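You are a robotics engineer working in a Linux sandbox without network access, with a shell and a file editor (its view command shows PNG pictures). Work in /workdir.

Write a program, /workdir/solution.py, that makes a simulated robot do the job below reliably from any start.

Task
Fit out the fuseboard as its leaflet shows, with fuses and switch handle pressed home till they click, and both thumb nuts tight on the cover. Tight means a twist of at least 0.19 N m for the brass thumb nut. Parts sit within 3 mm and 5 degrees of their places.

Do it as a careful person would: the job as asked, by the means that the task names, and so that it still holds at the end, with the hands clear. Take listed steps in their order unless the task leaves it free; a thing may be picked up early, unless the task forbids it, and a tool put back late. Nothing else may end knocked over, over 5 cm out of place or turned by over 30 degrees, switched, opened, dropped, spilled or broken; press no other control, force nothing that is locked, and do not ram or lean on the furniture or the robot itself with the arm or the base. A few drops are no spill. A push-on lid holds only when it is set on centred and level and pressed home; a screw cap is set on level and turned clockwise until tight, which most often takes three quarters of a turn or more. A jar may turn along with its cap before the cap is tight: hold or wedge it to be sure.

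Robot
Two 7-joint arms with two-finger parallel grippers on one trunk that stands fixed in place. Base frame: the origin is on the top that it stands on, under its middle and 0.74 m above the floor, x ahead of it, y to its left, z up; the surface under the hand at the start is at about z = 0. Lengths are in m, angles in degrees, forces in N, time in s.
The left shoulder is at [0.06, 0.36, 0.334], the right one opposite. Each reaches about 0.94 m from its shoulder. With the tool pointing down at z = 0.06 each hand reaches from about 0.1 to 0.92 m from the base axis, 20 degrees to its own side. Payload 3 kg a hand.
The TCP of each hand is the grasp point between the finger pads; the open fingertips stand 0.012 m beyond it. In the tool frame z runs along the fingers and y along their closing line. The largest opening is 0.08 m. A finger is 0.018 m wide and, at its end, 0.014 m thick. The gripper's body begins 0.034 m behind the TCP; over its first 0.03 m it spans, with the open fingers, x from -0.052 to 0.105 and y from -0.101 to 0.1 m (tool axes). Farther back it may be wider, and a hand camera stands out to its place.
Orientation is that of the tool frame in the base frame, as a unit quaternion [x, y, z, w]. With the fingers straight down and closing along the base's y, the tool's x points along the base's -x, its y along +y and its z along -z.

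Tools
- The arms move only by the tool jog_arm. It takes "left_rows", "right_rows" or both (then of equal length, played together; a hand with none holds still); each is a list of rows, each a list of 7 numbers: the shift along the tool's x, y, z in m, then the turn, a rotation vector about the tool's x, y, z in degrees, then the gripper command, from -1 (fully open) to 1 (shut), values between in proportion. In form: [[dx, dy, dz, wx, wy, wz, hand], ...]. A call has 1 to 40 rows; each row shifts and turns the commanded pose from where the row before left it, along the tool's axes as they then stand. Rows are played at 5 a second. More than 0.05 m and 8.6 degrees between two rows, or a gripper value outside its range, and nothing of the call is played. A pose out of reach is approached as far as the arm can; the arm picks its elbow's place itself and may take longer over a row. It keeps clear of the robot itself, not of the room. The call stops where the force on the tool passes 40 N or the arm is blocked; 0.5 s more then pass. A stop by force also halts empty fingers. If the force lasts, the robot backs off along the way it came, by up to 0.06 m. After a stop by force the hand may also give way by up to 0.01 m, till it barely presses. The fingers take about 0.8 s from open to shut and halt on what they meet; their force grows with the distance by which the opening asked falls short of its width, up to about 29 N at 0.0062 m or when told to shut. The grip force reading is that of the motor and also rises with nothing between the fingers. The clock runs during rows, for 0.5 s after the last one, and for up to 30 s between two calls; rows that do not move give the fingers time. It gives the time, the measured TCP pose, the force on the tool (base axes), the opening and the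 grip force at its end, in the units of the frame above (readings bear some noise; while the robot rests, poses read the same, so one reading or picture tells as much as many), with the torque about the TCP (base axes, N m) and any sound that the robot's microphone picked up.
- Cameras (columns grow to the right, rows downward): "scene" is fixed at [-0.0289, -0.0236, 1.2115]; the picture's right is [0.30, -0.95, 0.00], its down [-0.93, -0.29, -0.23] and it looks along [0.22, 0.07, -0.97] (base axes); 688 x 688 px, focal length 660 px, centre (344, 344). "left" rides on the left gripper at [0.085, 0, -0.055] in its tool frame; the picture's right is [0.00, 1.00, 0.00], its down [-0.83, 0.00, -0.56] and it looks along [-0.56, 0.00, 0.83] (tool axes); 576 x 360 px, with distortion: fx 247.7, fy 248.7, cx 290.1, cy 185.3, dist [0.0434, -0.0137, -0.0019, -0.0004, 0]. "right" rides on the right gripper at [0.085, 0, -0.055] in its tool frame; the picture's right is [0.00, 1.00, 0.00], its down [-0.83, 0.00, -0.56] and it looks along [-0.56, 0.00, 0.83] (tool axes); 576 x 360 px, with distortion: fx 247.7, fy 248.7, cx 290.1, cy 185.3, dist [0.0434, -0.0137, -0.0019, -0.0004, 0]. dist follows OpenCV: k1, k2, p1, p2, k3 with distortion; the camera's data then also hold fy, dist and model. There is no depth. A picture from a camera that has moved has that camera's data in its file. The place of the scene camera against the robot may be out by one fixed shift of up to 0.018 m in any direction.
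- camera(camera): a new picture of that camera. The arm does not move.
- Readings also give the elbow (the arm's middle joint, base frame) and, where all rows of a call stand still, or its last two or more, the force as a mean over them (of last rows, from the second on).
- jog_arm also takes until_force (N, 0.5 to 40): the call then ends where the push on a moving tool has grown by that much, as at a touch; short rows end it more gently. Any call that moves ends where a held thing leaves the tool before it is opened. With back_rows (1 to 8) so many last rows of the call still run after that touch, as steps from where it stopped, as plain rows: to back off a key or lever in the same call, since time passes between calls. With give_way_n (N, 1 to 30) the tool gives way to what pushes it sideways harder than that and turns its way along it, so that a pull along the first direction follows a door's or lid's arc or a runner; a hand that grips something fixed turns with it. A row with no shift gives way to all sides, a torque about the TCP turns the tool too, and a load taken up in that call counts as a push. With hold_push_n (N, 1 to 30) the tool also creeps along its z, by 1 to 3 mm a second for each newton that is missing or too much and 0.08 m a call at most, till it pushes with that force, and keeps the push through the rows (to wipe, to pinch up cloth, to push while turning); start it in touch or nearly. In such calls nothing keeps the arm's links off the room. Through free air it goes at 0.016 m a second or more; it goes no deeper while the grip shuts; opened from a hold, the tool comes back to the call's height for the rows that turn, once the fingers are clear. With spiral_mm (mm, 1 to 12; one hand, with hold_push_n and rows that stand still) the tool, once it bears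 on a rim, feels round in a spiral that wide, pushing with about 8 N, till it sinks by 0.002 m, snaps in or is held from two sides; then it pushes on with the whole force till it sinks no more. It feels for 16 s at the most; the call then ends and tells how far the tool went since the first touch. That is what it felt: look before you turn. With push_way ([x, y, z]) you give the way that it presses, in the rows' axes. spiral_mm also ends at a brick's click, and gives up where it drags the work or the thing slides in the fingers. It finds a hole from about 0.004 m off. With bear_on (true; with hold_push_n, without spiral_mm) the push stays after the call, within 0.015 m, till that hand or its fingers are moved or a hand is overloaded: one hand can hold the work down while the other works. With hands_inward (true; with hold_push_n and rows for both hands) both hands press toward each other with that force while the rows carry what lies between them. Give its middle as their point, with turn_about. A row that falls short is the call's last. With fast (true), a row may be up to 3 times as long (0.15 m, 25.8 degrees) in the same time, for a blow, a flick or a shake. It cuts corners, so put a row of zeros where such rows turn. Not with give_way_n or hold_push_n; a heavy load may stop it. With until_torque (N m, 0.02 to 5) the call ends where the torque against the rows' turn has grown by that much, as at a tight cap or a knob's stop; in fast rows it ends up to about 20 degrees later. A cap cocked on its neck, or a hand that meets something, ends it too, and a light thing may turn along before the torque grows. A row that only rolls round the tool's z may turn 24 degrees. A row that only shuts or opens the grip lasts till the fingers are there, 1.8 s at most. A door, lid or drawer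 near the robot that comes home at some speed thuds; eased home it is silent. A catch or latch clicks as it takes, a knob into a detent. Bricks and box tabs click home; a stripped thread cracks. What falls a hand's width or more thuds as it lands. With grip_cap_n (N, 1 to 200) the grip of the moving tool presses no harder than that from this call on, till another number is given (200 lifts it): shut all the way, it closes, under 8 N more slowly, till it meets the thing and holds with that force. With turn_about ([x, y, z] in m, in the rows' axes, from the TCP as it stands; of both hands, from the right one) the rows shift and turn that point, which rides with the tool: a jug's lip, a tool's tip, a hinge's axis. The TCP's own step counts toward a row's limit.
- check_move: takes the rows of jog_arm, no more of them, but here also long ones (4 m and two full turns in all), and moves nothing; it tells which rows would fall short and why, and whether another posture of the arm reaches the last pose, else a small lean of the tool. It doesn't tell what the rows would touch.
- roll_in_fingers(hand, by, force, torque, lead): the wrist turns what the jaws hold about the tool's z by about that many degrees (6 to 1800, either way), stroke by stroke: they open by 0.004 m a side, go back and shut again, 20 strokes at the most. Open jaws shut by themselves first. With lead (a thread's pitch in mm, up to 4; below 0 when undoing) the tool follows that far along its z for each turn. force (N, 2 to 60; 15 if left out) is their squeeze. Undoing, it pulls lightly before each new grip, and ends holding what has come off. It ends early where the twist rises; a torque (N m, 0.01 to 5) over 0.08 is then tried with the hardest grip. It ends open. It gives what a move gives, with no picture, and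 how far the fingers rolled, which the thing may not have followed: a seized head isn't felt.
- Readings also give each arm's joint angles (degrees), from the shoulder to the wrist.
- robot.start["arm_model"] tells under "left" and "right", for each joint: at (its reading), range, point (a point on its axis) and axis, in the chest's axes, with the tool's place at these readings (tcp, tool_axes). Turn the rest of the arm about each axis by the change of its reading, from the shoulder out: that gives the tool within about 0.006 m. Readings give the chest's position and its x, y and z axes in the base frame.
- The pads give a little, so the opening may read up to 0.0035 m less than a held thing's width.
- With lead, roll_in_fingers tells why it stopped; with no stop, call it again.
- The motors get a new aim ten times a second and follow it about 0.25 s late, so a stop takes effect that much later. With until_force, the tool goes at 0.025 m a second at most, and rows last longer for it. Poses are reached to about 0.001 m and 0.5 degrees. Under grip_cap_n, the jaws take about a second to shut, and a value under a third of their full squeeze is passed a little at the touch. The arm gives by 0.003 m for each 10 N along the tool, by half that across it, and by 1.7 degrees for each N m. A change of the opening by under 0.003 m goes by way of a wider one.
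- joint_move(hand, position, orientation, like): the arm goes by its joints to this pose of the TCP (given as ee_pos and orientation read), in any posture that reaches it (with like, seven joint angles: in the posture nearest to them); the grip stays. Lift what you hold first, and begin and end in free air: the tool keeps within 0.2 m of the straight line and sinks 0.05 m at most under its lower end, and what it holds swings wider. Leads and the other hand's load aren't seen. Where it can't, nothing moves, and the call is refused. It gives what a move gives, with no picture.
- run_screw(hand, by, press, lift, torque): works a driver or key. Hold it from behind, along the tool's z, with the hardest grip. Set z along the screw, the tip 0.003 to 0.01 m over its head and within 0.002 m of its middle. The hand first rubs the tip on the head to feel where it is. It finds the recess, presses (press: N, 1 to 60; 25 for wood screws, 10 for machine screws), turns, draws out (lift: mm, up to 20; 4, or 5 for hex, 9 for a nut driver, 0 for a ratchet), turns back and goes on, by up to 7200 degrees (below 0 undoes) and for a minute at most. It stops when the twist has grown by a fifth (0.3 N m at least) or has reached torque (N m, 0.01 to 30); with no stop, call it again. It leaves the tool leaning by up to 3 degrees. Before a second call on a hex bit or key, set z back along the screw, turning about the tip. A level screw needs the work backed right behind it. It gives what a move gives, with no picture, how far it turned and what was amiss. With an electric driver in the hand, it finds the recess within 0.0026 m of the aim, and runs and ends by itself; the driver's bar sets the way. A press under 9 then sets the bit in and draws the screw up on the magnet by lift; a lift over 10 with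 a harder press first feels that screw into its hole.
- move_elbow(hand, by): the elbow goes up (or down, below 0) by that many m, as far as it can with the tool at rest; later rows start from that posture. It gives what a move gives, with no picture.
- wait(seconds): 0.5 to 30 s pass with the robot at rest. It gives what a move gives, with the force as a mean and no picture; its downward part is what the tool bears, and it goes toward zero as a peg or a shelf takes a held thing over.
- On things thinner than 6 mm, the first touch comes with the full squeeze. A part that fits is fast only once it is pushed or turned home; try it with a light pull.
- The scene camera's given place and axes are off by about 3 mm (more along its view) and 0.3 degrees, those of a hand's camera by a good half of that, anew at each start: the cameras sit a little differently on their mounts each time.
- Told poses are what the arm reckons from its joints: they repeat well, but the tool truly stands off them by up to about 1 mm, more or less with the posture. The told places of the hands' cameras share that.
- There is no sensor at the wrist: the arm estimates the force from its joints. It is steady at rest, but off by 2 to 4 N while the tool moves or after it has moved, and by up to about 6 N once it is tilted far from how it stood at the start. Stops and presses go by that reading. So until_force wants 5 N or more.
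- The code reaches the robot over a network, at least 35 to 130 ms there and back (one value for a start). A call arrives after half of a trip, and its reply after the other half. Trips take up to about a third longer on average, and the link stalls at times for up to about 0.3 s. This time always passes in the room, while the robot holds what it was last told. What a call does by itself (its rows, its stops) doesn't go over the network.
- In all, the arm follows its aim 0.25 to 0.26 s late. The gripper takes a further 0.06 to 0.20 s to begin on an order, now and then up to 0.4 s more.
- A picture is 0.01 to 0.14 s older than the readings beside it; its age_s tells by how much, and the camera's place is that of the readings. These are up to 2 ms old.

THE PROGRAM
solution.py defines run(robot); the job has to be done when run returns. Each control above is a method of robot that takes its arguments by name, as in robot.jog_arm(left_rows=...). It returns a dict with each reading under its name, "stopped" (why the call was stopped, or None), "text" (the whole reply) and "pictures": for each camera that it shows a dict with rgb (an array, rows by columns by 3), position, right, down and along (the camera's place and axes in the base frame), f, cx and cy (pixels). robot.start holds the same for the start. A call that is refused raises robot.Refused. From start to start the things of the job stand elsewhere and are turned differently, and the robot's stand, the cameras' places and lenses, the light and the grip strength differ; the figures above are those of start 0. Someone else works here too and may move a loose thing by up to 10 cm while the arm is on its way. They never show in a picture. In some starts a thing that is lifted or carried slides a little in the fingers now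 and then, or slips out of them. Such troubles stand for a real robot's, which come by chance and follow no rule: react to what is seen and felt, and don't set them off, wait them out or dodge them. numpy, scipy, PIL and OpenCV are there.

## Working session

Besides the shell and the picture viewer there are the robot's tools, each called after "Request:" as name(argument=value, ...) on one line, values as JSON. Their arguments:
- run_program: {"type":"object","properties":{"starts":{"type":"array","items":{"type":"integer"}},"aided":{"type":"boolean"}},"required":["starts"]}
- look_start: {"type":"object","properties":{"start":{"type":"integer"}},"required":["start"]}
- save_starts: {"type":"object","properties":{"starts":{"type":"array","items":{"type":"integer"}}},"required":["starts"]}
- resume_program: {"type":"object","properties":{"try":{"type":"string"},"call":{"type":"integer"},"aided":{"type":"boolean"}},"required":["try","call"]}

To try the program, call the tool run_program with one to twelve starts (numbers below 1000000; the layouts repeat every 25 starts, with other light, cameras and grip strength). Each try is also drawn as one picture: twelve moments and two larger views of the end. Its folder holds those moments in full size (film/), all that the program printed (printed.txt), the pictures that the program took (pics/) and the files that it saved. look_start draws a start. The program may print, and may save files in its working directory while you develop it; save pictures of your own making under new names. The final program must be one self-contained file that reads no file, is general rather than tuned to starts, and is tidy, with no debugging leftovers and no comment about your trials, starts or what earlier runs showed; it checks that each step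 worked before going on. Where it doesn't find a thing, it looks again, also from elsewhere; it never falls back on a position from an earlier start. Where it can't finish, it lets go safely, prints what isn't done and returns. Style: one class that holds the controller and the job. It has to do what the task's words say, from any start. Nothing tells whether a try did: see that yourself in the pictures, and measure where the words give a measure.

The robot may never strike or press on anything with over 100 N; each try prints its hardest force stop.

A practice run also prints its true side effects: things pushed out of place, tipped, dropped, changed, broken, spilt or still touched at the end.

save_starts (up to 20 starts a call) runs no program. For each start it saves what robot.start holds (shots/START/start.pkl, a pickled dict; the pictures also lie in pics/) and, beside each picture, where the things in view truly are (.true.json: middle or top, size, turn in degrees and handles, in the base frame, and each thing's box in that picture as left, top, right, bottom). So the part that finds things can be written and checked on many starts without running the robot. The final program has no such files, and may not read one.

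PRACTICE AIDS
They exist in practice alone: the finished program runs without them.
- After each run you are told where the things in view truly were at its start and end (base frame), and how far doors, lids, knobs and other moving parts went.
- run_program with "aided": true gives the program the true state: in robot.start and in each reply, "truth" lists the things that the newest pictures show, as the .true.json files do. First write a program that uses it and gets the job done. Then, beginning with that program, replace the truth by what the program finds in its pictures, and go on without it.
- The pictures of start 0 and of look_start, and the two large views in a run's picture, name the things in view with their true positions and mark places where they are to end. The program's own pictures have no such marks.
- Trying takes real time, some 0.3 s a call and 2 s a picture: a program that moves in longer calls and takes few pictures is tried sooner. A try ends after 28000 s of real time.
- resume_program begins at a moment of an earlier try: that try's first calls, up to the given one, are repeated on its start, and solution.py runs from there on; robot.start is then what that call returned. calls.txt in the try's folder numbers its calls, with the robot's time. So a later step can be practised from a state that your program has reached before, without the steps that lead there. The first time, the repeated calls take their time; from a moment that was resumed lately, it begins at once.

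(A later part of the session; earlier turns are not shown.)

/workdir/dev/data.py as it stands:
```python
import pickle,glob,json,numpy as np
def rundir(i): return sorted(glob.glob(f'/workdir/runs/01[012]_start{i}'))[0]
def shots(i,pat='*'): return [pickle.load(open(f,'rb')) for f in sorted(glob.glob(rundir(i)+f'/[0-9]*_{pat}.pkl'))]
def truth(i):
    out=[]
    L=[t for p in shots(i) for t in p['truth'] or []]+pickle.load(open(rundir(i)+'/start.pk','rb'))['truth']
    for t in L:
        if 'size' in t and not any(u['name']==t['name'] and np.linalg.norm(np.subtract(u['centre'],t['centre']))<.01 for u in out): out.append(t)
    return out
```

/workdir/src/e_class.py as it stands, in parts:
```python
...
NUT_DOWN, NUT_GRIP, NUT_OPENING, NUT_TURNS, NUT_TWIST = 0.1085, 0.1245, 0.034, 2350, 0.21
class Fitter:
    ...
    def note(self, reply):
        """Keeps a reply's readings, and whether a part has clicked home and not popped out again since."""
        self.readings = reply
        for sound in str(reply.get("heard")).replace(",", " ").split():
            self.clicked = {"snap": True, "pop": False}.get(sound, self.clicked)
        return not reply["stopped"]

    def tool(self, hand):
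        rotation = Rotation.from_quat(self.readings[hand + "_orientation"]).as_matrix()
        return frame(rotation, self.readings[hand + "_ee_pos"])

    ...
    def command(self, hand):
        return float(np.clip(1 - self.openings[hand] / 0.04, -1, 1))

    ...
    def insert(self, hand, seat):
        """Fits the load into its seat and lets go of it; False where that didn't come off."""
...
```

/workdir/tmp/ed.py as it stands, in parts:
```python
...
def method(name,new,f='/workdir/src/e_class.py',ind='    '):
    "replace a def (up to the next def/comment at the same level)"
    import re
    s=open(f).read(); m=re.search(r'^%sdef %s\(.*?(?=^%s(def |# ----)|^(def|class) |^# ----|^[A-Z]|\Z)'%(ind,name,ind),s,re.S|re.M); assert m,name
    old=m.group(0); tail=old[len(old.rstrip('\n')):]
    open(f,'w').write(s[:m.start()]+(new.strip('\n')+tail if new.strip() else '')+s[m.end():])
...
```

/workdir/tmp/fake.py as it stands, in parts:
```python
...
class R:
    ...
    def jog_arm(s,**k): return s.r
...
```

```bash
cd /workdir && cat dev/tail.py && cat dev/x_tw.py && cat dev/sum.py && cat tmp/ed.py && cat tmp/t6.py && cat tmp/t8.py
```

```text
# ================================================================ DEV ONLY
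import os, pickle, time, traceback, functools, base64, zlib
np.set_printoptions(precision=4, suppress=True, linewidth=200)
_LOG = open("log.txt", "w")
_S = SimpleNamespace(n=0, depth=0, last=None, truth=None)
def L(*a):
    print("  " * _S.depth + " ".join(str(x) for x in a), file=_LOG, flush=True)
def P(pose):
    if pose is None: return "None"
    return "(%.1f %.1f %.1f y%.1f l%.1f)" % (*pose[:3, 3] * 1e3, heading(pose), lean(pose))
def show(v):
    if isinstance(v, np.ndarray) and v.shape == (4, 4): return P(v)
    if isinstance(v, np.ndarray): return str(v.round(3)) if v.size < 8 else "arr%s" % (v.shape,)
    if isinstance(v, SimpleNamespace):
        if hasattr(v, "kind"): return "<%s %s %s %.2f>" % (v.paint, v.kind, P(v.pose), v.score)
        if hasattr(v, "pick"): return "<plan %s c%.1f pick%s hold%s open %.1f to%s>" % (v.hand + ("" if v.direct else "DETOUR"), v.cost, P(v.pick.pose), P(v.hold), v.opening * 1e3, P(v.target))
        if hasattr(v, "hover"): return "<way %s>" % P(v.pose)
        return "<ns>"
    if isinstance(v, (list, tuple)): return "[%s]" % (", ".join(map(show, v)) if len(v) < 4 else len(v))
    if isinstance(v, float): return "%.4g" % v
    return str(v)
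class Logged:
    def __init__(s, robot):
        s._r = robot; s.start = robot.start; s.Refused = robot.Refused; _S.last = robot.start
    def __getattr__(s, name):
        def call(**k):
            try: r = getattr(s._r, name)(**k)
            except s.Refused as e:
                L("REFUSED", name, str(e)[:200], np.round(k.get("like", 0))); raise
            _S.n += 1
            if name == "camera":
                h = k["camera"]; d = dict(r["pictures"][h]); d["cam"] = h; d["truth"] = _S.truth = r.get("truth")
                d["read"] = {a: b for a, b in _S.last.items() if a not in ("pictures", "truth")}
                pickle.dump(d, open("p%04d.pkl" % _S.n, "wb")); L("#%d" % _S.n, "camera", h)
            elif name == "check_move":
                if "every row" not in r["text"]: L("#%d" % _S.n, "check", r["text"][:200].replace("\n", " "))
            else:
                _S.last = r
                h = k.get("hand") or ("left" if "left_rows" in k else "right")
                pose = frame(Rotation.from_quat(r[h + "_orientation"]).as_matrix(), r[h + "_ee_pos"])
                L("#%d" % _S.n, "t%.0f" % r["clock"], name[:5], h[0], len(k.get(h + "_rows", [])) or "", "uf%s" % k["until_force"] if "until_force" in k else "", P(pose),
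                  "F", r[h + "_wrist_force"], "Tz", r[h + "_wrist_torque"][2], "w%.1f" % (r[h + "_width"] * 1e3), "g%.0f" % r[h + "_finger_force"], *([np.round(r[h + "_joint angles"]).astype(int).tolist(), "off%.0f" % abs(np.subtract(r[h + "_joint angles"], k["like"])).max()] if "like" in k else []), *(["STOP", r["stopped"][:110]] if r["stopped"] else []), *(["HEARD", r["heard"]] if r.get("heard") else []))
            return r
        return call
def _trace(name, after=None):
    fn = getattr(Fitter, name)
    @functools.wraps(fn)
    def wrapped(self, *a, **k):
        L(">", name, *map(show, a)); _S.depth += 1; t = time.process_time()
        try: r = fn(self, *a, **k)
        finally: _S.depth -= 1
        L("<", name, show(r), "%.1fs" % (time.process_time() - t) if time.process_time() - t > 1 else "", after(self, r, *a) if after else "")
        return r
    setattr(Fitter, name, wrapped)
def truth_err(thing, pose):
    c = centre_of(thing, pose)
    ts = [t for t in _S.truth or [] if "size" in t and thing.kind in t["name"]]
    if not ts: return ""
    t = min(ts, key=lambda t: np.linalg.norm(c - t["centre"]))
    return "TRUE err %s yaw %s tilt %s z %s" % (((c - t["centre"]) * 1e3).round(1), t.get("yaw"), t.get("tilt"), t.get("foot_top_z"))
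def _things(self, r, *a):
    for t in self.things: L("   ", show(t), "seated" * (t.seat is not None))
    for h in HANDS: L("    mount", h, self.mounts[h].error[:3, 3] * 1e3, Rotation.from_matrix(self.mounts[h].error[:3, :3]).as_rotvec(degrees=True))
    return ""
def _load(self, r, hand):
    t = self.loads[hand]
    return "hold %s score %.2f %s" % (P(t.hold), t.score, truth_err(t, self.tool(hand) @ t.hold))
for _n, _a in dict(survey=_things, plan_next_move=None, feel_for_seat=None, twist_on_nut=None, way_to=None, fetch=None, set_down=None, put_aside=None, press_home=None, insert=None,
                   is_seated=lambda s, r, h, t, f: show(t) + truth_err(t, s.board.pose @ f), measure_load=_load,
                   measure_board=lambda s, r, v: "score %.2f" % s.board.score, find_board_again=None, install=None, tighten=None, reach_for_nut=None, stand_clear=None).items():
    if hasattr(Fitter, _n): _trace(_n, _a)
_observe = Fitter.observe
def observe(self, views, *a, **k):
    before = [(t.pose, t.score) for t in self.things]; t0 = time.process_time()
    r = _observe(self, views, *a, **k)
    for t, (p, sc) in zip(self.things, before):
        if t.pose is not p:
            L("  obs", show(t), "" if p is None or t.pose is None else "moved %.1f %.1f" % (apart(p, t.pose) * 1e3, angle(p, t.pose)), "NEW" * (p is None), "LOST" * (t.pose is None))
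    if time.process_time() - t0 > 1.5: L("  observe took %.1f" % (time.process_time() - t0))
    return r
Fitter.observe = observe
_look_round = Fitter.look_round
def look_round(self, *a):
    L("LOOKROUND"); return _look_round(self, *a)
Fitter.look_round = look_round
_travel = Fitter.travel
def travel(self, hand, goal):
    r = _travel(self, hand, goal)
    if not r: L("TRAVEL FAILED", hand, np.degrees(goal).round(0), "from", np.degrees(self.posture(hand)).round(0))
    return r
Fitter.travel = travel
def dump_state(self):
    d = {k: v for k, v in self.__dict__.items() if k not in ("robot", "readings", "memo")}
    shapes = [t.shape for t in self.things]
    for t in self.things: t.shape = None
    pickle.dump(d, open("ck%04d.pkl" % _S.n, "wb"))
    for t, s in zip(self.things, shapes): t.shape = s
    L("CHECKPOINT", _S.n)
for _n in ("install", "tighten"):
    def _ck(fn):
        def wrapped(self, *a, **k):
            dump_state(self); return fn(self, *a, **k)
        return wrapped
    if hasattr(Fitter, _n): setattr(Fitter, _n, _ck(getattr(Fitter, _n)))
def restore(robot, blob, n):
    f = Fitter.__new__(Fitter); f.__dict__.update(pickle.loads(zlib.decompress(base64.b64decode(blob))))
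    f.robot, f.readings, f.memo = robot, robot.start, {}; _S.n = n
    for t in f.things: t.shape = SHAPES[t.kind]
    return f
_run = run
def run(robot):
    robot = Logged(robot); L(os.getcwd())
    try:
        if "experiment" in globals(): experiment(robot)
        elif "BLOB" in globals():
            f = restore(robot, BLOB, BLOB_N); f.work(); f.stand_clear(); print(f.to_do)
        else: _run(robot)
    except Exception:
        L(traceback.format_exc()); print(traceback.format_exc()[-700:])
    print("calls", _S.n, "clock", _S.last["clock"], "cpu %.0f" % time.process_time())
def experiment(robot):
    hand = "left"; R = robot._r
    def jog(rows, **k): return R.jog_arm(**{hand + "_rows": rows}, **k)
    def yaw():
        t = R.camera(camera=hand)["truth"]; p = np.array(_S.last[hand + "_ee_pos"])
        n = min([x for x in t if "nut" in x["name"]], key=lambda x: np.linalg.norm(p - x["centre"]))
        return n["yaw"]
    def row(d, g, z=0, x=0): return [x, 0, z, 0, 0, d, g]
    OPEN = 0.15; q0 = R.start[hand + "_joint angles"][6]
    def hd(r): return heading(frame(Rotation.from_quat(r[hand + "_orientation"]).as_matrix()))
    h0 = hd(R.start)
    def turned(r): return (h0 - hd(r) + 20) % 360 - 20
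    def back(r):
        d = turned(r); n = int(abs(d) // 24) + 1
        return jog([row(0, OPEN)] + [row(round(-d / n, 1), OPEN)] * n)
    for s in range(4):
        r = jog([row(0, 1)] + [row(24, 1)] * 9); back(r)
    L("start", yaw())
    for g, ths in ((OPEN, (0.1, 0.15, 0.2, 0.25)), (1, (0.19, 0.25, 0.3, 0.35, 0.4, 0.45))):
        for th in ths:
            out = []
            for s in range(4):
                jog([row(0, g)] * 2); r = jog([row(6, g)] * 15, until_torque=th); out.append(round(turned(r)) if r["stopped"] else None); back(r)
            L("grip", g, "th", th, out, yaw())
    for tq in (0.19, 0.2, 0.21, 0.22, 0.24, 0.19, 0.19, 0.19):
        t0 = R.wait(seconds=0.5)["clock"]
        r = R.roll_in_fingers(hand=hand, by=40, force=60, torque=tq, lead=1.0); L("roll", tq, r["stopped"], r["fingers rolled"], r["strokes"], round(r["clock"] - t0, 1), yaw(), round(turned(r)), r[hand + "_ee_pos"])
        r = back(r); jog([row(7, OPEN)]); h0 -= 7
"""sum.py RUN [from to]: condensed log"""
import sys,re,glob
d=glob.glob('/workdir/runs/'+sys.argv[1]+'*')[0] if '_' not in sys.argv[1] else '/workdir/runs/'+sys.argv[1]
n=t=0; lo,hi=(int(sys.argv[2]),int(sys.argv[3])) if len(sys.argv)>3 else (0,10**9); full=len(sys.argv)>4
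cur=''; 
for l in open(d+'/log.txt'):
    s=l.strip(); m=re.match(r'#(\d+)(?: t(\d+))?',s)
    if m: n=int(m[1]); t=int(m[2] or t)
    if not lo<=n<=hi: continue
    if full:
        if not s.startswith(('> measure','> plan','> way_to')) and 'camera' not in s: print(s[:int(sys.argv[4])].replace('jog_a ','').replace(', ',' '))
        continue
    if s.startswith('> install'): print(cur); cur='#%d t%d %s:'%(n,t,s[10:])
    elif s.startswith('> tighten'): cur+=' TIGHTEN'
    elif s.startswith('< plan_next_move <') : m=re.search(r'plan (\w)\w+ (c\S+) pick\((\S+) (\S+) \S+ \S+ l([\d.]+)',s); cur+=' %s%.0f'%(m[1],180-float(m[5]))+'DETOUR'*('DETOUR' in s)
    elif s.startswith('> feel_for'): cur+=' sp'
    elif s.startswith('< twist_on'): cur+=' T'+s.split()[2][:4]
    elif s.startswith('< reach_for_nut'): cur+=' '+s.split()[2][1]+s.split(']')[0].split()[-1]
    elif s.startswith('< tighten False'): cur+=' NOTTIGHT'
    elif s.startswith('< measure_load'): cur+=' h'+re.search(r'score (\S+)',s)[1][1:]
    elif s.startswith('< measure_board'): cur+=' b'+re.search(r'score (\S+)',s)[1][1:]
    elif s.startswith('< is_seated'): cur+=' s'+re.search(r' (-?\d\.\d\d)>',s)[1][1:]+('' if 'True' in s[:20] else ' NOTSEATED#%d'%n)
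    elif s.startswith('<') and re.match(r'< \w+ (False|None)',s) and s.split()[1] not in('put_aside','search','tighten','stand_clear','find_board_again','feel_for_seat'): cur+=' %s-FAIL#%d'%(s.split()[1],n)
    elif s.startswith(('> search','> put_aside','> find_board','> set_down')): cur+=' %s#%d'%(s.split()[1].upper(),n)
    elif s.startswith('REFUSED'): cur+='~'
    elif s.startswith('LOOKROUND'): cur+=' LOOKROUND#%d'%n
    elif s.startswith('TRAVEL'): cur+=' NOTRAVEL#%d'%n
    elif 'HEARD' in s: cur+=' <%s>'%s.split('HEARD')[1].strip()[:30]
    elif 'STOP' in s and 'uf' not in s and 'it sank' not in s: cur+=' STOP#%d(%s)'%(n,s.split('STOP')[1][:40])
    elif 'LOST' in s and t>100: cur+=' LOST#%d(%s)'%(n,' '.join(s.split()[1:3])[1:])
    elif 'NEW' in s and t>100: cur+=' NEW#%d(%s)'%(n,' '.join(s.split()[1:3])[1:])
    elif s.startswith('#') and ' check ' in s: cur+=' CHECK#%d'%n
    elif s.startswith('Traceback'): cur+=' TRACEBACK'
if not full: print(cur); print('#%d t%d'%(n,t))
def sub(f,a,b,n=1):
    f='/workdir/src/'+f if '/' not in f else f
    s=open(f).read(); assert s.count(a)>=1,(f,a[:70]); open(f,'w').write(s.replace(a,b) if n==0 else s.replace(a,b,n))
def method(name,new,f='/workdir/src/e_class.py',ind='    '):
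    "replace a def (up to the next def/comment at the same level)"
    import re
    s=open(f).read(); m=re.search(r'^%sdef %s\(.*?(?=^%s(def |# ----)|^(def|class) |^# ----|^[A-Z]|\Z)'%(ind,name,ind),s,re.S|re.M); assert m,name
    old=m.group(0); tail=old[len(old.rstrip('\n')):]
    open(f,'w').write(s[:m.start()]+(new.strip('\n')+tail if new.strip() else '')+s[m.end():])
def func(name,new,f): method(name,new,'/workdir/src/'+f,'')
import sys; sys.path.insert(0,'dev')
from lib import *
exec(open('src/e_class.py').read())
def world(i):
    st=pickle.load(open(f'shots/{i}/start.pkl','rb')); f=Fitter(SimpleNamespace(start=st)); f.unseen=NOTHING
    for k,p,pose in pickle.load(open(f'tmp/world{i}.pkl','rb')):
        t=[t for t in f.things if t.kind==k][0] if k in PATCHES else f.add(k,p); t.pose=pose
    if i==13: [t for t in f.things if t.kind=='carrier' and lean(t.pose)>170][0].pose=shift(.056,.197)@turn('z',[t for t in truth(13) if abs(t['centre'][0]-.056)<.002][0]['yaw'])
    f.readings=dict(st)
    f.table=ConvexHull(np.vstack([apply(t.pose,t.shape.corners)[:,:2] for t in f.known()]))
    for h in HANDS: f.readings[h+'_joint angles']=np.degrees(f.parked[h])
    return f
def steps():
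    return [(k,c,shift(x*MM,0,SEATS[k][0]*MM)) for k in('shield','carrier') for c,x in zip(ORDER,WAYS)]+[('handle','orange',shift(.13,0,.0705)),('cover','brown',shift(-.03,0,.0585))]+[('nut','brass',shift(x*MM,0,.1143)) for x in STUDS]
def descr(d):
    sk=angle(d.pick.pose@d.hold,d.thing.pose)
    return '%s%.0f'%(d.hand[0],180-lean(d.pick.pose))+('' if d.direct else '>%.0f w%.0f'%(180-lean(d.target@inverse(d.hold)),d.width*1e3))+(' skew%.0f'%sk)*int(sk>1)+('!%.0f'%d.cost)*int(d.cost>3.5)+(' q5=%.0f'%np.degrees(d.pick.posture[4]))*int(abs(d.pick.posture[4])>1.5)
if __name__=='__main__':
  for i in map(int,sys.argv[1:]):
    f=world(i); s='%2d'%i; t0=time.time(); worst=0
    for k,c,seat in steps():
        ts=sorted([t for t in f.things if t.kind==k and t.paint==c and t.seat is None],key=lambda t:lean(t.pose)>20)
        for n in range(4):
            t1=time.time(); d=f.plan_next_move(ts,seat); worst=max(worst,time.time()-t1); t=d.thing if d else ts[0]
            if d is None: s+=' [%s %s (%.2f,%.2f) lean %.0f FAIL]'%(c,k,*t.pose[:2,3],lean(t.pose)); break
            for h in HANDS: f.readings[h+'_joint angles']=np.degrees(d.pick.posture if h==d.hand else f.parked[h])
            if d.direct: s+=' '+descr(d); break
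            s+=' [%s %s (%.2f,%.2f) l%.0f: %s to (%.2f,%.2f) l%.0f]'%(c[0],k[:2],*t.pose[:2,3],lean(t.pose),descr(d),*d.target[:2,3],lean(d.target)); t.pose=d.target
        t.seat=seat; t.pose=f.board.pose@seat
    print(s,'%.0fs/%.0f'%(time.time()-t0,worst),flush=True)
# dropped poses: every kind in every rest, near its first place
import sys; sys.path.insert(0,'tmp')
from t6 import *
rng=np.random.default_rng(int(sys.argv[1]))
for trial in range(int(sys.argv[2])):
    i=int(rng.integers(25)); f=world(i); S=steps(); j=int(rng.choice([0,1,2,3,4,5,6,7,8,9,10,11,12,12,12,14,15,15]))
    for k,c,seat in S[:j]:
        t=[t for t in f.things if t.kind==k and t.paint==c and t.seat is None][0]; t.seat=seat; t.pose=f.board.pose@seat
    k,c,seat=S[j]; t=[t for t in f.things if t.kind==k and t.paint==c and t.seat is None][0]
    for _ in range(100):
        r=int(rng.integers(len(t.shape.rests))); p=shift(*(t.pose[:2,3]+rng.normal(0,.04,2)))@turn('z',rng.uniform(0,360))@t.shape.rests[r]
        if clearance(moved(p,t.shape.boxes),np.concatenate([boxes_of(f.known(t)),f.body_boxes()]))>.001: break
    t.pose=p; s='%2d %s gap %.0f'%(i,k,1e3*clearance(moved(p,t.shape.boxes),np.concatenate([boxes_of(f.known(t)),f.body_boxes()]),.1)); t0=time.time()
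    for n in range(5):
        d=f.plan_next_move([t],seat)
        if d is None:
            s+=' [(%.2f,%.2f) lean %.0f FAIL]'%(*t.pose[:2,3],lean(t.pose)); pickle.dump((i,j,t.pose),open(f'tmp/fail_{sys.argv[1]}_{trial}.pkl','wb')); s+=f' fail_{sys.argv[1]}_{trial}'; break
        for h in HANDS: f.readings[h+'_joint angles']=np.degrees(d.pick.posture if h==d.hand else f.parked[h])
        if d.direct: s+=' '+descr(d); break
        s+=' [(%.2f,%.2f) l%.0f: %s l%.0f]'%(*t.pose[:2,3],lean(t.pose),descr(d),lean(d.target)); t.pose=d.target
    else: s+=' LOOP'
    print(s,'%.0fs'%(time.time()-t0),flush=True)
```

```bash
cd /workdir && ls runs | tail -8; for d in runs/024* runs/025* runs/026*; do echo == $d; cut -c1-220 $d/log.txt | head -50; done
```

```text
022_start20
023_start0
023_start20
023_start5
023_start9
024_start20
025_start20
026_start20
== runs/024_start20
/workdir/runs/024_start20
start (174.0, 0.116)
light (102.0, 0.115) 6.7 0.0245
light (30.0, 0.115) 7.2 0.0245
light (-41.0, 0.115) 4.6 0.0247
light (-57.0, 0.115) 4.6 0.0242
light (-60.0, 0.115) 5.0 0.0245
light (-63.0, 0.115) 6.0 0.0247
light (-63.0, 0.115) 4.7 0.0247
light (-64.0, 0.115) 3.8 0.0245
light (-64.0, 0.115) 4.9 0.025
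zero -0.069 0.017 (-64.0, 0.115)
shut 24.1 (-64.0, 0.115)
step 3 (-64.0, 0.115) T 0.071 first 0.12 0.0242
step 6 (-64.0, 0.115) T -0.031 first 0.06 0.0242
step 9 (-64.0, 0.115) T -0.014 first 0.05 0.0242
step 12 (-64.0, 0.115) T -0.033 first 0.05 0.024
step 15 (-64.0, 0.115) T -0.059 first -0.09 0.024
step 18 (-63.0, 0.115) T -0.072 first -0.01 0.0238
step 21 (-64.0, 0.115) T 0.054 first 0.01 0.0238
step 24 (-64.0, 0.115) T 0.054 first 0.03 0.0238
step 27 (-65.0, 0.115) T 0.054 first 0.09 0.0238
step 30 (-65.0, 0.115) T 0.137 first 0.09 0.024
step 33 (-65.0, 0.115) T 0.019 first 0.02 0.024
step 36 (-65.0, 0.115) T 0.074 first 0.11 0.0242
step 39 (-65.0, 0.115) T 0.041 first 0.03 0.0242
step 42 (-65.0, 0.115) T -0.023 first -0.08 0.0242
step 45 (-65.0, 0.115) T -0.041 first -0.03 0.024
step 48 (-65.0, 0.115) T -0.106 first -0.13 0.024
step 51 (-65.0, 0.115) T -0.076 first -0.02 0.0238
step 54 (-65.0, 0.115) T 0.081 first 0.13 0.0238
step 57 (-66.0, 0.115) T 0.133 first 0.13 0.0238
step 60 (-66.0, 0.115) T 0.107 first 0.05 0.024
step 63 (-66.0, 0.115) T 0.108 first 0.12 0.024
step 66 (-66.0, 0.115) T 0.096 first 0.10 0.0242
zero -0.024 0.022 (-66.0, 0.115)
fast (-69.0, 0.115)
open (-69.0, 0.115)
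fast (-70.0, 0.115)
open (-70.0, 0.115)
fast (-71.0, 0.115)
open (-71.0, 0.115)
slow (-72.0, 0.115)
open (-72.0, 0.115)
slow (-73.0, 0.115)
open (-73.0, 0.115)
roll 0.15 the twist at the wrist rose to the torque asked for 1.0 (-73.0, 0.115)
roll 0.19 the twist at the wrist rose to the torque asked for 1.0 (-73.0, 0.115)
roll 0.22 None 60.0 (-74.0, 0.115)
== runs/025_start20
/workdir/runs/025_start20
start (-18.0, 0.115)
normal (-67.0, 0.115)
normal (-70.0, 0.115)
pull ([0.2849, -0.1291, 0.1249], [0.56, 0.16, -2.1], 0.0, 0.0238, None, None)
pull ([0.2849, -0.1291, 0.1249], [0.88, -1.37, -7.95], -0.04, 0.0238, None, None)
pull ([0.2849, -0.1291, 0.1249], [0.64, -1.3, -11.6], -0.07, 0.0238, None, None)
pull ([0.2848, -0.1293, 0.1264], [0.57, -1.19, -13.64], -0.02, 0.0238, None, None)
(-70.0, 0.115)
refused 72 row 1 steps farther than a row can; nothing moved
refused 48 row 1 steps farther than a row can; nothing moved
fast 25 (-71.0, 0.115) ([0.2848, -0.1294, 0.1245], None, -0.29, 0.024, None, None)
fast 25 (-72.0, 0.115) ([0.2847, -0.1294, 0.1243], None, -0.13, 0.0242, None, None)
above ([0.2854, -0.1289, 0.1341], None, 0.09, 0.012, None, None)
top 15 (-72.0, 0.115) ([0.2844, -0.1297, 0.1341], None, -0.08, 0.012, 'stopped in row 11 (left hand): the force on the tool passed its limit at 40 N (the readings are from after the stop); the commanded pose is now the m
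top 30 (-72.0, 0.115) ([0.2841, -0.1308, 0.1341], None, 0.05, 0.012, 'stopped in row 8 (left hand): the force on the tool passed its limit at 40 N (the readings are from after the stop); the commanded pose is now the mea
([0.2839, -0.1303, 0.1458], None, -0.17, 0.012, None, None) (-72.0, 0.115)
== runs/026_start20
/workdir/runs/026_start20
start -71.0
grip 0.15 th 0.1 [None, None, None, None] -71.0
grip 0.15 th 0.15 [None, None, None, None] -71.0
grip 0.15 th 0.2 [None, None, None, None] -71.0
grip 0.15 th 0.25 [None, None, None, None] -71.0
grip 1 th 0.19 [1, 1, 3, 1] -71.0
grip 1 th 0.25 [None, None, 38, 35] -73.0
grip 1 th 0.3 [None, None, None, None] -74.0
grip 1 th 0.35 [None, None, None, None] -76.0
grip 1 th 0.4 [None, None, None, None] -77.0
grip 1 th 0.45 [None, None, None, None] -78.0
roll 0.19 the twist at the wrist rose to the torque asked for 2.0 2 12.7 -78.0 6 [0.2838, -0.129, 0.123]
roll 0.2 the twist at the wrist rose to the torque asked for 1.0 2 12.6 -78.0 1 [0.284, -0.129, 0.1226]
roll 0.21 None 40.0 1 5.5 -78.0 40 [0.2844, -0.1286, 0.1224]
roll 0.22 the twist at the wrist rose to the torque asked for 2.0 2 13.4 -78.0 15 [0.284, -0.1282, 0.1223]
roll 0.24 the twist at the wrist rose to the torque asked for 1.0 2 12.9 -78.0 10 [0.2841, -0.1283, 0.122]
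roll 0.19 the twist at the wrist rose to the torque asked for 1.0 2 12.6 -78.0 2 [0.285, -0.1292, 0.1216]
roll 0.19 None 40.0 1 5.8 -78.0 40 [0.2849, -0.1294, 0.1216]
roll 0.19 the twist at the wrist rose to the torque asked for 17.0 2 13.5 -78.0 17 [0.2849, -0.1295, 0.1214]
```

```bash
cd /workdir && python dev/sum.py 023_start0 | cut -c1-250; grep -n "tighten" runs/023_start0/log.txt; tail -90 runs/023_start0/log.txt | cut -c1-170 | head -70
```

```text
 LOOKROUND#0 survey-FAIL#37
#37 t78 shield -110: r0 h.83 b.57 h.64 b.42 b.54 s.66
#62 t141 shield -78: l10~~ h.85 b.71 h.88 b.57 b.64 s.92
#91 t183 shield -46: r0 h.79 b.70 h.87 b.67 b.65 s.99
#117 t217 shield -14: l10 h.87 b.79 h.90 b.69 b.66 s.87
#143 t251 shield 18: l10 h.83 b.78 h.89 b.75 b.62 s.98
#167 t281 shield 50: r0 h.77 b.67 h.63 b.55 b.63 s.77
#192 t316 carrier -110: r28DETOUR SET_DOWN#205 h.68 h.70 r0 h.90 b.74 h.92 b.77 sp <snap> b.68 s.53
#240 t375 carrier -78: r0 h.80 b.74 h.71 b.76 sp <snap> b.73 s.59
#265 t406 carrier -46: l10~ h.75 b.73 h.72 b.67 sp <snap> b.74 s.73
#294 t453 carrier -14: r0 h.62 b.74 h.66 b.77 sp <snap> b.75 s.55
#322 t495 carrier 18: l10 h.86 b.79 h.72 b.71 sp <snap> b.76 s.77
#349 t535 carrier 50: r0 LOST#358(brown cover) h.72 b.69 h.64 b.64 sp <snap> b.65 s.58
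#376 t573 handle 130: NEW#383(brown cover) l0 h.84 b.70 h.91 b.59 <snap> b.58 s.89
#407 t614 cover -30: l0 h.64 b.58 h.67 b.58 sp b.76 s.72
#431 t651 nut -140: r0 h.50 b.48 h.59 b.38 b.46 s.69 TIGHTEN r108 b.35 T0.32
#492 t776 nut 80: r0 h.55 b.59 h.60 b.58 b.61 s.58 TIGHTEN r108 b.40 T0.18 T0.2 T0.16 T0.28
#595 t978
929:> tighten <brass nut (316.1 211.1 114.3 y-1.4 l0.0) 0.69>
970:< tighten True  
1020:> tighten <brass nut (201.9 23.7 114.3 y58.6 l0.0) 0.58>
1110:< tighten True  
  #519 t804 jog_a r 2  (202.3 23.5 154.7 y-60.3 l179.8) F [1.0, -0.4, 2.1] Tz 0.19 w34.0 g0
  #520 camera right
  > measure_board <ns>
  < measure_board (243.0 92.4 0.9 y-121.5 l0.1)  score 0.40
  #521 t806 jog_a r 4 uf9 (201.5 24.2 124.5 y-60.3 l179.8) F [1.5, -0.4, 0.0] Tz 0.07 w34.0 g0
  #522 t808 jog_a r 8  (201.0 24.6 124.5 y48.0 l179.9) F [1.4, 0.0, 0.8] Tz 0.18 w34.0 g0
  #523 t811 jog_a r 12  (201.0 22.8 123.6 y-168.1 l179.7) F [1.1, -6.5, 1.1] Tz 0.1 w24.0 g29
  #524 t815 jog_a r 12  (200.9 25.0 125.0 y48.1 l179.7) F [2.4, -0.8, 1.3] Tz 0.13 w34.0 g0
  #525 t818 jog_a r 12  (201.1 22.9 124.4 y-167.8 l179.7) F [-1.3, -5.0, 1.9] Tz 0.11 w24.3 g29
  #526 t822 jog_a r 12  (201.4 24.8 125.0 y48.2 l179.7) F [1.2, -1.5, 0.8] Tz 0.13 w34.3 g0
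  #527 t825 jog_a r 12  (201.4 22.9 124.0 y-167.9 l179.7) F [-1.5, -4.0, -0.1] Tz 0.18 w23.8 g29
  #528 t828 jog_a r 12  (201.3 24.5 124.4 y47.9 l179.9) F [1.4, 0.7, -0.4] Tz 0.2 w33.8 g0
  #529 t832 jog_a r 12  (200.5 23.1 124.2 y-167.9 l179.7) F [0.7, -2.9, -0.1] Tz 0.1 w23.8 g29
  #530 t835 jog_a r 12  (201.5 24.8 124.4 y47.9 l179.9) F [0.6, -2.7, -1.1] Tz 0.04 w33.8 g0
  #531 t838 jog_a r 12  (200.8 23.1 123.8 y-167.9 l179.8) F [-0.8, -4.8, 1.0] Tz -0.02 w23.8 g29
  #532 t842 jog_a r 12  (201.1 24.7 124.4 y48.0 l179.9) F [2.3, -0.1, 2.5] Tz 0.09 w33.8 g0
  #533 t845 jog_a r 12  (200.6 22.9 124.0 y-168.2 l179.6) F [0.5, -3.4, 1.5] Tz 0.1 w23.8 g29
  #534 t848 jog_a r 12  (201.6 24.3 124.3 y47.9 l179.9) F [0.5, -0.1, 1.9] Tz 0.13 w33.8 g0
  #535 t852 jog_a r 12  (201.0 23.1 123.9 y-167.8 l179.7) F [-0.2, -3.6, 0.1] Tz -0.03 w23.7 g28
  #536 t855 jog_a r 12  (201.3 24.9 124.4 y47.9 l179.7) F [2.3, 0.9, -1.2] Tz 0.15 w33.8 g0
  #537 t858 jog_a r 12  (200.5 23.0 123.9 y-167.8 l179.9) F [-1.3, -2.4, 0.3] Tz 0.2 w23.7 g30
  #538 t861 jog_a r 12  (201.3 24.7 125.0 y48.2 l179.9) F [2.6, -0.1, 0.3] Tz 0.02 w33.8 g0
  #539 t864 jog_a r 12  (200.6 22.9 124.5 y-167.8 l179.7) F [2.2, -3.8, 0.6] Tz 0.08 w23.7 g29
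  #540 t868 jog_a r 12  (201.2 24.7 124.7 y47.9 l179.9) F [1.5, -0.2, 1.0] Tz 0.24 w33.8 g0
  #541 t871 jog_a r 12  (200.6 22.9 123.8 y-167.7 l179.6) F [1.4, -1.4, -0.1] Tz 0.16 w23.7 g29
  #542 t875 jog_a r 12  (201.3 25.0 125.0 y47.9 l179.7) F [1.9, 0.8, 0.3] Tz 0.14 w33.8 g0
  #543 t878 jog_a r 12  (202.3 23.1 124.4 y-168.3 l179.7) F [3.0, -6.4, 2.3] Tz 0.06 w23.7 g29
  #544 t882 jog_a r 12  (201.8 24.4 124.4 y47.9 l179.8) F [2.0, -0.1, 0.3] Tz 0.09 w33.6 g0
  > twist_on_nut right
    #545 t883 jog_a r 4  (202.3 24.0 124.3 y41.9 l179.9) F [7.4, -2.2, 1.2] Tz -0.06 w23.6 g29
    #546 t885 jog_a r 1  (202.3 24.0 124.2 y41.9 l179.9) F [2.4, -0.2, 1.6] Tz 0.05 w33.6 g0
    #547 t886 jog_a r 4  (202.1 23.7 124.2 y36.4 l179.8) F [4.6, -4.8, 1.2] Tz 0.25 w23.6 g29
    #548 t887 jog_a r 1  (201.6 24.6 125.4 y35.7 l179.8) F [2.1, -0.6, -0.9] Tz 0.07 w33.6 g0
    #549 t889 jog_a r 4  (202.0 23.6 125.3 y30.5 l179.7) F [5.7, -2.3, 0.5] Tz 0.39 w24.0 g29
    #550 t890 jog_a r 1  (202.0 23.6 125.2 y30.5 l179.7) F [1.8, 0.5, -0.6] Tz 0.25 w34.0 g0
    #551 t892 jog_a r 4  (202.5 23.6 125.2 y24.3 l179.7) F [4.1, -4.5, 3.8] Tz 0.15 w24.1 g29
    #552 t894 jog_a r 1  (202.8 23.6 124.9 y24.3 l179.7) F [1.5, 0.2, 2.4] Tz 0.07 w34.0 g0
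    #553 t896 jog_a r 4  (202.6 23.4 124.9 y17.9 l179.7) F [3.7, -5.2, 1.5] Tz 0.14 w24.0 g29
    #554 t897 jog_a r 1  (202.6 23.4 124.9 y17.9 l179.7) F [2.4, -0.4, 0.4] Tz 0.05 w34.0 g0
    #555 t899 jog_a r 5  (201.2 24.4 124.5 y48.2 l179.8) F [2.3, -0.5, -1.0] Tz 0.04 w34.0 g0
  < twist_on_nut 0.18  
  #556 t902 jog_a r 12  (202.3 23.1 124.6 y-168.6 l179.8) F [4.8, -3.1, -0.8] Tz 0.08 w23.7 g29
  #557 t906 jog_a r 12  (201.7 24.0 124.6 y47.9 l179.8) F [2.8, 0.1, 1.1] Tz 0.06 w33.8 g0
  > twist_on_nut right
    #558 t908 jog_a r 4  (202.4 24.1 124.6 y41.8 l179.7) F [6.6, -1.6, 1.9] Tz 0.0 w23.7 g30
    #559 t909 jog_a r 1  (202.4 24.0 124.5 y41.8 l179.7) F [1.5, -0.6, 0.8] Tz 0.18 w33.8 g0
    #560 t910 jog_a r 4  (202.4 23.8 124.4 y36.4 l179.8) F [6.2, -2.3, 0.5] Tz 0.2 w23.6 g29
    #561 t912 jog_a r 1  (202.4 23.8 124.4 y36.4 l179.8) F [1.5, -0.4, 1.7] Tz 0.2 w33.6 g0
    #562 t913 jog_a r 4  (202.5 23.7 124.3 y30.3 l179.8) F [5.6, -1.5, 1.1] Tz 0.13 w23.8 g29
    #563 t915 jog_a r 1  (202.5 23.7 124.3 y30.3 l179.8) F [1.1, 1.8, 0.7] Tz 0.07 w33.9 g0
    #564 t917 jog_a r 4  (202.2 23.3 124.6 y24.2 l179.9) F [4.8, -3.4, 1.5] Tz 0.33 w24.1 g29
    #565 t919 jog_a r 1  (202.2 23.3 124.6 y24.2 l179.8) F [2.1, -1.3, 0.3] Tz 0.13 w34.0 g0
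    #566 t920 jog_a r 4  (202.5 23.2 124.5 y18.1 l179.9) F [8.3, -1.7, -0.5] Tz 0.12 w24.0 g28
    #567 t922 jog_a r 1  (202.4 23.2 124.5 y18.1 l179.9) F [2.2, 0.6, -0.1] Tz 0.0 w34.0 g0
    #568 t923 jog_a r 5  (201.3 24.2 124.6 y48.2 l179.7) F [4.2, 0.4, 0.4] Tz 0.07 w34.0 g0
  < twist_on_nut 0.2  
  #569 t927 jog_a r 12  (202.3 23.1 124.5 y-168.8 l179.7) F [4.8, -7.1, 5.9] Tz 0.09 w23.8 g29
  #570 t930 jog_a r 12  (201.8 24.8 124.4 y47.9 l179.7) F [1.2, -0.1, 0.1] Tz -0.04 w33.8 g0
  > twist_on_nut right
    #571 t932 jog_a r 4  (201.8 23.7 124.3 y41.7 l180.0) F [2.1, -3.3, 0.4] Tz 0.15 w23.8 g29
    #572 t933 jog_a r 1  (201.8 24.5 124.7 y41.9 l180.0) F [2.1, -0.7, 0.7] Tz 0.06 w33.8 g0
    #573 t935 jog_a r 4  (202.2 23.6 124.6 y36.2 l179.9) F [5.2, -1.3, 0.1] Tz 0.09 w23.6 g29
    #574 t936 jog_a r 1  (202.2 23.6 124.5 y36.2 l179.9) F [0.3, 0.7, 0.7] Tz -0.07 w33.6 g0
    #575 t938 jog_a r 4  (202.7 23.7 124.5 y30.4 l179.8) F [5.2, -2.3, 0.8] Tz 0.3 w23.8 g29
    #576 t939 jog_a r 1  (202.7 23.7 124.4 y30.4 l179.9) F [0.2, 0.5, 0.5] Tz 0.16 w33.8 g0
    #577 t941 jog_a r 4  (202.4 23.3 124.4 y24.2 l179.9) F [5.4, -4.9, 1.6] Tz 0.09 w24.1 g29
    #578 t943 jog_a r 1  (202.4 23.3 124.3 y24.2 l179.9) F [1.8, 0.2, 0.3] Tz -0.01 w34.0 g0
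    #579 t944 jog_a r 4  (202.4 23.1 124.3 y18.2 l179.9) F [4.6, -2.5, 0.5] Tz 0.11 w24.1 g29
    #580 t946 jog_a r 1  (202.4 23.1 124.2 y18.1 l179.9) F [1.5, 0.9, 1.4] Tz -0.04 w34.0 g0
    #581 t947 jog_a r 5  (201.9 24.5 125.1 y47.9 l179.9) F [0.9, -0.5, 1.0] Tz 0.02 w34.0 g0
```

```bash
cd /workdir && cp -r src tmp/src_bak4 && cat > tmp/e30.py <<'EOF'
import sys; sys.path.insert(0,'tmp')
from ed import *
method('twist_on_nut','''
    def feels_tight(self, hand):
        """Shuts the open fingers on the nut and turns it slowly; True where the twist rises to that of a tight nut."""
        self.openings[hand] = 0.0
        rows = [[0] * 5 + [degrees, self.command(hand)] for degrees in [0, 0] + [6] * 4]
        self.note(self.robot.jog_arm(**{hand + "_rows": rows}, until_torque=NUT_TWIST))
        self.aims[hand] = self.tool(hand)
        return "the torque grew" in str(self.readings["stopped"])
''')
EOF
grep -rn "the torque grew" runs/*/log.txt runs/*/calls.txt 2>/dev/null | head -3 | cut -c1-400; sed -n 50,80p runs/024_start20/log.txt | cut -c1-300; cat runs/025_start20/log.txt | tail -5 | cut -c1-500; for r in 023_start20 023_start9; do python dev/sum.py $r | cut -c1-260; done
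```

```text
runs/016_start3/log.txt:366:#181 t409 jog_a l 9  (252.4 -83.5 127.2 y176.3 l179.8) F [1.2, 0.0, 1.7] Tz 0.04 w23.5 STOP stopped in row 4 (left hand): the torque grew by the amount asked; the commanded pose is now the measured one
runs/016_start3/log.txt:373:#186 t415 jog_a l 9  (250.3 -83.7 127.6 y-150.5 l179.6) F [-2.1, 0.7, 1.0] Tz -0.01 w23.5 STOP stopped in row 4 (left hand): the torque grew by the amount asked; the commanded pose is now the measured one
runs/016_start3/log.txt:380:#191 t422 jog_a l 9  (250.8 -83.1 126.3 y64.6 l179.8) F [-1.4, 0.7, 0.7] Tz 0.14 w23.5 STOP stopped in row 9 (left hand): the torque grew by the amount asked; the commanded pose is now the measured one
fast 25 (-72.0, 0.115) ([0.2847, -0.1294, 0.1243], None, -0.13, 0.0242, None, None)
above ([0.2854, -0.1289, 0.1341], None, 0.09, 0.012, None, None)
top 15 (-72.0, 0.115) ([0.2844, -0.1297, 0.1341], None, -0.08, 0.012, 'stopped in row 11 (left hand): the force on the tool passed its limit at 40 N (the readings are from after the stop); the commanded pose is now the measured one', None)
top 30 (-72.0, 0.115) ([0.2841, -0.1308, 0.1341], None, 0.05, 0.012, 'stopped in row 8 (left hand): the force on the tool passed its limit at 40 N (the readings are from after the stop); the commanded pose is now the measured one', None)
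([0.2839, -0.1303, 0.1458], None, -0.17, 0.012, None, None) (-72.0, 0.115)
 LOOKROUND#0 survey-FAIL#37
#37 t80 shield -110: r10 fetch-FAIL#46 l20~~~ CHECK#53 NOTRAVEL#53 fetch-FAIL#53 l20~~~~~~~~~~~~~~~ CHECK#68 NOTRAVEL#68 fetch-FAIL#68 l28~~~ h.26 b.52 h.57 b.43 b.49 s.89
#98 t196 shield -78: l40DETOUR SET_DOWN#109 h0.00 h.11 l0 h.82 b.53 h.81 b.50 b.50 s.87
#144 t255 shield -46: l0 h.81 b.62 h.88 b.59 b.55 s.95
#167 t280 shield -14: l10~~~~ h.70 b.63 h.73 b.57 b.51 s.90
#197 t318 shield 18: l10DETOUR fetch-FAIL#208 NEW#215(white shield) l10DETOUR SET_DOWN#228 <thud> NOTRAVEL#229 way_to-FAIL#229 NEW#236(white shield) r20 h.53 b.64 h.92 b.64 b.63 s.99
#259 t430 shield 50: l0 STOP#272( stopped in row 2 (left hand): the held ) fetch-FAIL#273 NEW#280(yellow shield) l0 h.81 b.59 h.82 b.54 b.52 s.82
#306 t505 carrier -110: r0 h.91 b.72 h.93 b.75 sp <snap> b.66 s.47
#334 t549 carrier -78: r0 h.84 b.72 h.85 b.73 sp <snap> b.69 s.58
#358 t580 carrier -46: r0 h.93 b.74 h.95 b.76 sp <snap> b.69 s.78
#382 t610 carrier -14: r20 h.83 b.67 h.80 b.69 sp <snap> b.68 s.57
#407 t644 carrier 18: r10DETOUR SET_DOWN#418 h.89 h.88 r0 h.92 b.63 h.86 b.65 sp <snap> b.61 s.70
#453 t702 carrier 50: l0 h.62 b.58 h.68 b.62 sp <snap> b.54 s.73
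#479 t741 handle 130: r10 h.85 b.55 h.88 b.55 sp <snap> b.49 s.92
#505 t779 cover -30: l10 h.35 b.49 h.40 b.49 sp b.55 s.70
#531 t817 nut -140: l10 h.85 b.34 h.89 b.35 b.32 s.68 TIGHTEN l108 b.44 T0.24
#592 t939 nut 80: l10 h.56 b.39 h.58 b.32 b.37 s.78 TIGHTEN l108 b.41 T0.14 T0.12 T0.19 T0.21
#691 t1146
 LOOKROUND#0 LOOKROUND#36 survey-FAIL#73
#73 t160 shield -110: r0 STOP#84( stopped in row 3 (right hand): the held) fetch-FAIL#84 NEW#91(red shield) r0 h.84 b.56 h.61 b.45 b.53 s.74
#116 t229 shield -78: r0 NEW#120(yellow shield) h.65 b.71 h.75 b.65 b.65 s.90
#139 t255 shield -46: r0 h.89 b.73 h.93 b.68 b.65 s.98
#162 t279 shield -14: l10 h.64 b.65 h.67 b.61 b.53 s.88
#188 t315 shield 18: r0 h.78 b.67 h.85 b.64 b.66 s.99
#214 t349 shield 50: l10DETOUR SET_DOWN#228 h.84 h.86 r10 h.76 b.63 h.74 b.50 b.56 s.81
#264 t419 carrier -110: r21DETOUR STOP#278( stopped in row 6 (right hand): the held) fetch-FAIL#278 NEW#286(red carrier) l52DETOUR SET_DOWN#297 h.45 h.34 LOST#309(red carrier) NEW#317(red carrier) l52DETOUR SET_DOWN#331 h.29 h.33 r0 h.88 b.76 h.89 b.73 sp <sna
#370 t583 carrier -78: l20 h.72 b.58 h.68 b.55 sp <snap> b.59 s.71
#396 t621 carrier -46: l28 h.91 b.60 h.78 b.59 sp <snap> b.60 s.74
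#420 t656 carrier -14: l10 h.66 b.64 h.72 b.59 sp <snap> b.58 s.57
#444 t688 carrier 18: l20 h.78 b.63 h.81 b.59 sp <snap> b.60 s.68
#468 t720 carrier 50: l0 h.55 b.62 h.37 b.66 sp <snap> b.53 s.79
#492 t750 handle 130: r0 h.48 b.60 h.49 b.50 sp <snap> b.50 s.90
#519 t786 cover -30: l10 h.19 b.50 h.20 b.50 sp b.58 s.74
#545 t824 nut -140: r0 h.60 b.50 h.59 b.43 b.44 s.57 TIGHTEN r108 b.61 T0.16 T0.41
#620 t977 nut 80: l0 h.82 b.58 h.90 b.44 b.55 s.84 TIGHTEN l108 b.64 T0.31
#689 t1113
```

```bash
cd /workdir && export OMP_NUM_THREADS=1 OPENBLAS_NUM_THREADS=1 && nproc && cat dev/lib.py && timeout 550 python tmp/t6.py 2
```

```text
1
import sys,glob,time,pickle,numpy as np,cv2
sys.path.insert(0,'/workdir/dev')
from data import *
np.set_printoptions(precision=3,suppress=True,linewidth=170)
for _f in sorted(glob.glob('/workdir/src/[a-d]_*.py')): exec(compile(open(_f).read(),_f,'exec'))
def tool_of(r,h): return frame(Rotation.from_quat(r[h+'_orientation']).as_matrix(),r[h+'_ee_pos'])
def arms_of(st): return {h:arm_chain(st['arm_model'][h],np.array(st['chest position'])) for h in HANDS}
def new_mounts(): return {h:SimpleNamespace(shifts=[],error=np.eye(4),table=np.full(3,135.)) for h in HANDS}
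def screens_of(arms,r,h):
    o=HANDS[h=='left']
    return np.concatenate([moved(tool_of(r,h),hand_boxes(r[h+'_width'])[:4]),moved(tool_of(r,o),hand_boxes(r[o+'_width'])),MAST]+[np.concatenate([arms[k].base,link_boxes(arms[k],np.radians(r[k+"_joint angles"])[None])[0][:5 if k==h else 7]]) for k in HANDS])
def views_of(i,pat='survey',mounts=None):
    arms=arms_of(pickle.load(open(rundir(i)+'/start.pk','rb'))); mounts=mounts or new_mounts()
    out=[]
    extra=[]
    if pat=='survey':
        st=pickle.load(open(f'/workdir/shots/{i}/start.pkl','rb')); extra=[dict(st['pictures'][h],cam=h,read=st) for h in HANDS]
    for p in shots(i,pat)+extra:
        v=make_view(p,tool_of(p['read'],p['cam']),mounts[p['cam']],screens_of(arms,p['read'],p['cam'])); v.rgb=p['rgb']; v.hand=p['cam']; v.read=p['read']; out.append(v)
    return out,mounts
NO=np.zeros((0,5,4))
def draw(view,items,sc=1,screens=NO):
    im=cv2.resize(view.rgb[:,:,::-1].copy(),None,fx=sc,fy=sc,interpolation=cv2.INTER_CUBIC)
    for shape,pose in items:
        e=outline(view,shape,pose,screens)
        for u,b in zip(e.pixels,e.bounds): cv2.circle(im,tuple(np.round((u+.5)*sc-.5).astype(int)),int(sc>1.5),(0,255,0) if b else (255,0,255),-1)
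    return im[::-1,::-1].copy()
def tile(ims,cols,out='/workdir/tmp/a.png'):
    ims=list(ims)
    while len(ims)%cols: ims.append(ims[0]*0)
    cv2.imwrite(out,np.vstack([np.hstack(ims[i:i+cols]) for i in range(0,len(ims),cols)]))
def mk(kind,paint=None,pose=None): return SimpleNamespace(kind=kind,paint=paint,shape=SHAPES[kind],pose=pose,score=0)
ORDER=['red','blue','white','green','white','yellow']
def kit(): return [mk('shield',c) for c in ORDER]+[mk('carrier',c) for c in ORDER]+[mk('handle','orange'),mk('nut','brass'),mk('nut','brass')]
def bigs(i,V):
    import os
    f=f'/workdir/tmp/big{i}.pkl'
    if not os.path.exists(f):
        pickle.dump({k:fit_edges(V,SHAPES[k],sweep(V,k)[1],[10,10,.01,.01,.01,4],NO,(6,5,4,3,2)) for k in PATCHES},open(f,'wb'))
    return [mk(k,None,p) for k,p in pickle.load(open(f,'rb')).items()]
def tname(t):
    w=t['name'].split(); return (w[-1],{'handle':'orange'}.get(w[-1],w[0]))
def pic(run,n,mounts=None):
    import os
    d=glob.glob('/workdir/runs/'+run)[0]; p=pickle.load(open(f'{d}/p{n:04d}.pkl','rb'))
    cks=[f for f in sorted(glob.glob(d+'/ck*.pkl'))]; ck=pickle.load(open(([f for f in cks if int(f[-8:-4])<=n] or cks[:1])[-1],'rb'))
    for t in ck['things']: t.shape=SHAPES[t.kind]
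    if not hasattr(ck['mounts']['left'],'shifts'): [setattr(m,'shifts',[]) for m in ck['mounts'].values()]
    v=make_view(p,tool_of(p['read'],p['cam']),ck['mounts'][p['cam']],screens_of(ck['arms'],p['read'],p['cam'])); v.rgb=p['rgb']; v.hand=p['cam']; v.read=p['read']; v.truth=p['truth']; v.ck=SimpleNamespace(**ck)
    return v
import re
def held_cases(run,most=2):
    "(picture number, kind, paint, planned hold, index of the measure since the pick)"
    out=[]; k=0; lines=open(glob.glob('/workdir/runs/'+run)[0]+'/log.txt').read().split('\n')
    for i,l in enumerate(lines):
        m=re.search(r'> fetch <(\w+) (\w+) .*hold\((\S+) (\S+) (\S+) y(\S+) l([\d.]+)\)',l)
        if m:
            paint,kind=m[1],m[2]; x,y,z,yw,ln=map(float,m.groups()[2:]); k=0
            c=[shift(x*MM,y*MM,z*MM)@turn('y',s*ln)@turn('z',a) for s in(1,-1) for a in(0,90,180,270)]
            c=[h for h in c if abs((heading(h)-yw+180)%360-180)<10]; hold=min(c,key=lambda h:np.linalg.norm(np.cross(unit(h[:3,3]),h[:3,2])))
        if '> measure_load' in l:
            if k<most: out.append((int(re.search(r'#(\d+)',lines[i+1])[1]),kind,paint,hold,k))
            k+=1
    return outTraceback (most recent call last):
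  File "/workdir/tmp/t6.py", line 2, in <module>
    from lib import *
  File "/workdir/dev/lib.py", line 5, in <module>
    for _f in sorted(glob.glob('/workdir/src/[a-d]_*.py')): exec(compile(open(_f).read(),_f,'exec'))
                                                            ~~~~^^^^^^^^^^^^^^^^^^^^^^^^^^^^^^^^^^^^
  File "/workdir/src/a_head.py", line 13, in <module>
    from scipy.spatial import ConvexHull
    from ._kdtree import *
    from ._ckdtree import cKDTree, cKDTreeNode  # type: ignore[import-not-found]
    ^^^^^^^^^^^^^^^^^^^^^^^^^^^^^^^^^^^^^^^^^^
  File "scipy/spatial/_ckdtree.pyx", line 11, in init scipy.spatial._ckdtree
    from ._base import *
    from ._sputils import (asmatrix, check_reshape_kwargs, check_shape,
                           get_sum_dtype, isdense, isscalarlike, _todata,
                           matrix, validateaxis, getdtype, is_pydata_spmatrix)
    from scipy._lib._util import np_long, np_ulong
    from scipy._lib._array_api import (Array, array_namespace, is_lazy_array,
                                       is_numpy, is_marray, xp_result_device,
                                       xp_size, xp_result_type)
    from scipy._lib.array_api_compat import (
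    ...<11 lines>...
    )
    from numpy import *  # noqa: F403  # pyright: ignore[reportWildcardImportFromLibrary]
    ^^^^^^^^^^^^^^^^^^^
  File "<frozen importlib._bootstrap>", line 1418, in _handle_fromlist
  File "<frozen importlib._bootstrap>", line 1420, in _handle_fromlist
    import numpy.testing as testing
    from ._private import extbuild
    import pathlib
    from ._local import *
    import ntpath
  File "<frozen importlib._bootstrap>", line 1360, in _find_and_load
  File "<frozen importlib._bootstrap>", line 1331, in _find_and_load_unlocked
  File "<frozen importlib._bootstrap>", line 935, in _load_unlocked
  File "<frozen importlib._bootstrap>", line 1176, in exec_module
  File "<frozen ntpath>", line 172, in <module>
  File "/workdir/tmp/nt.py", line 4, in <module>
    for l in open(f'/workdir/runs/{run}/log.txt'):
             ~~~~^^^^^^^^^^^^^^^^^^^^^^^^^^^^^^^^
FileNotFoundError: [Errno 2] No such file or directory: '/workdir/runs/2/log.txt'
```

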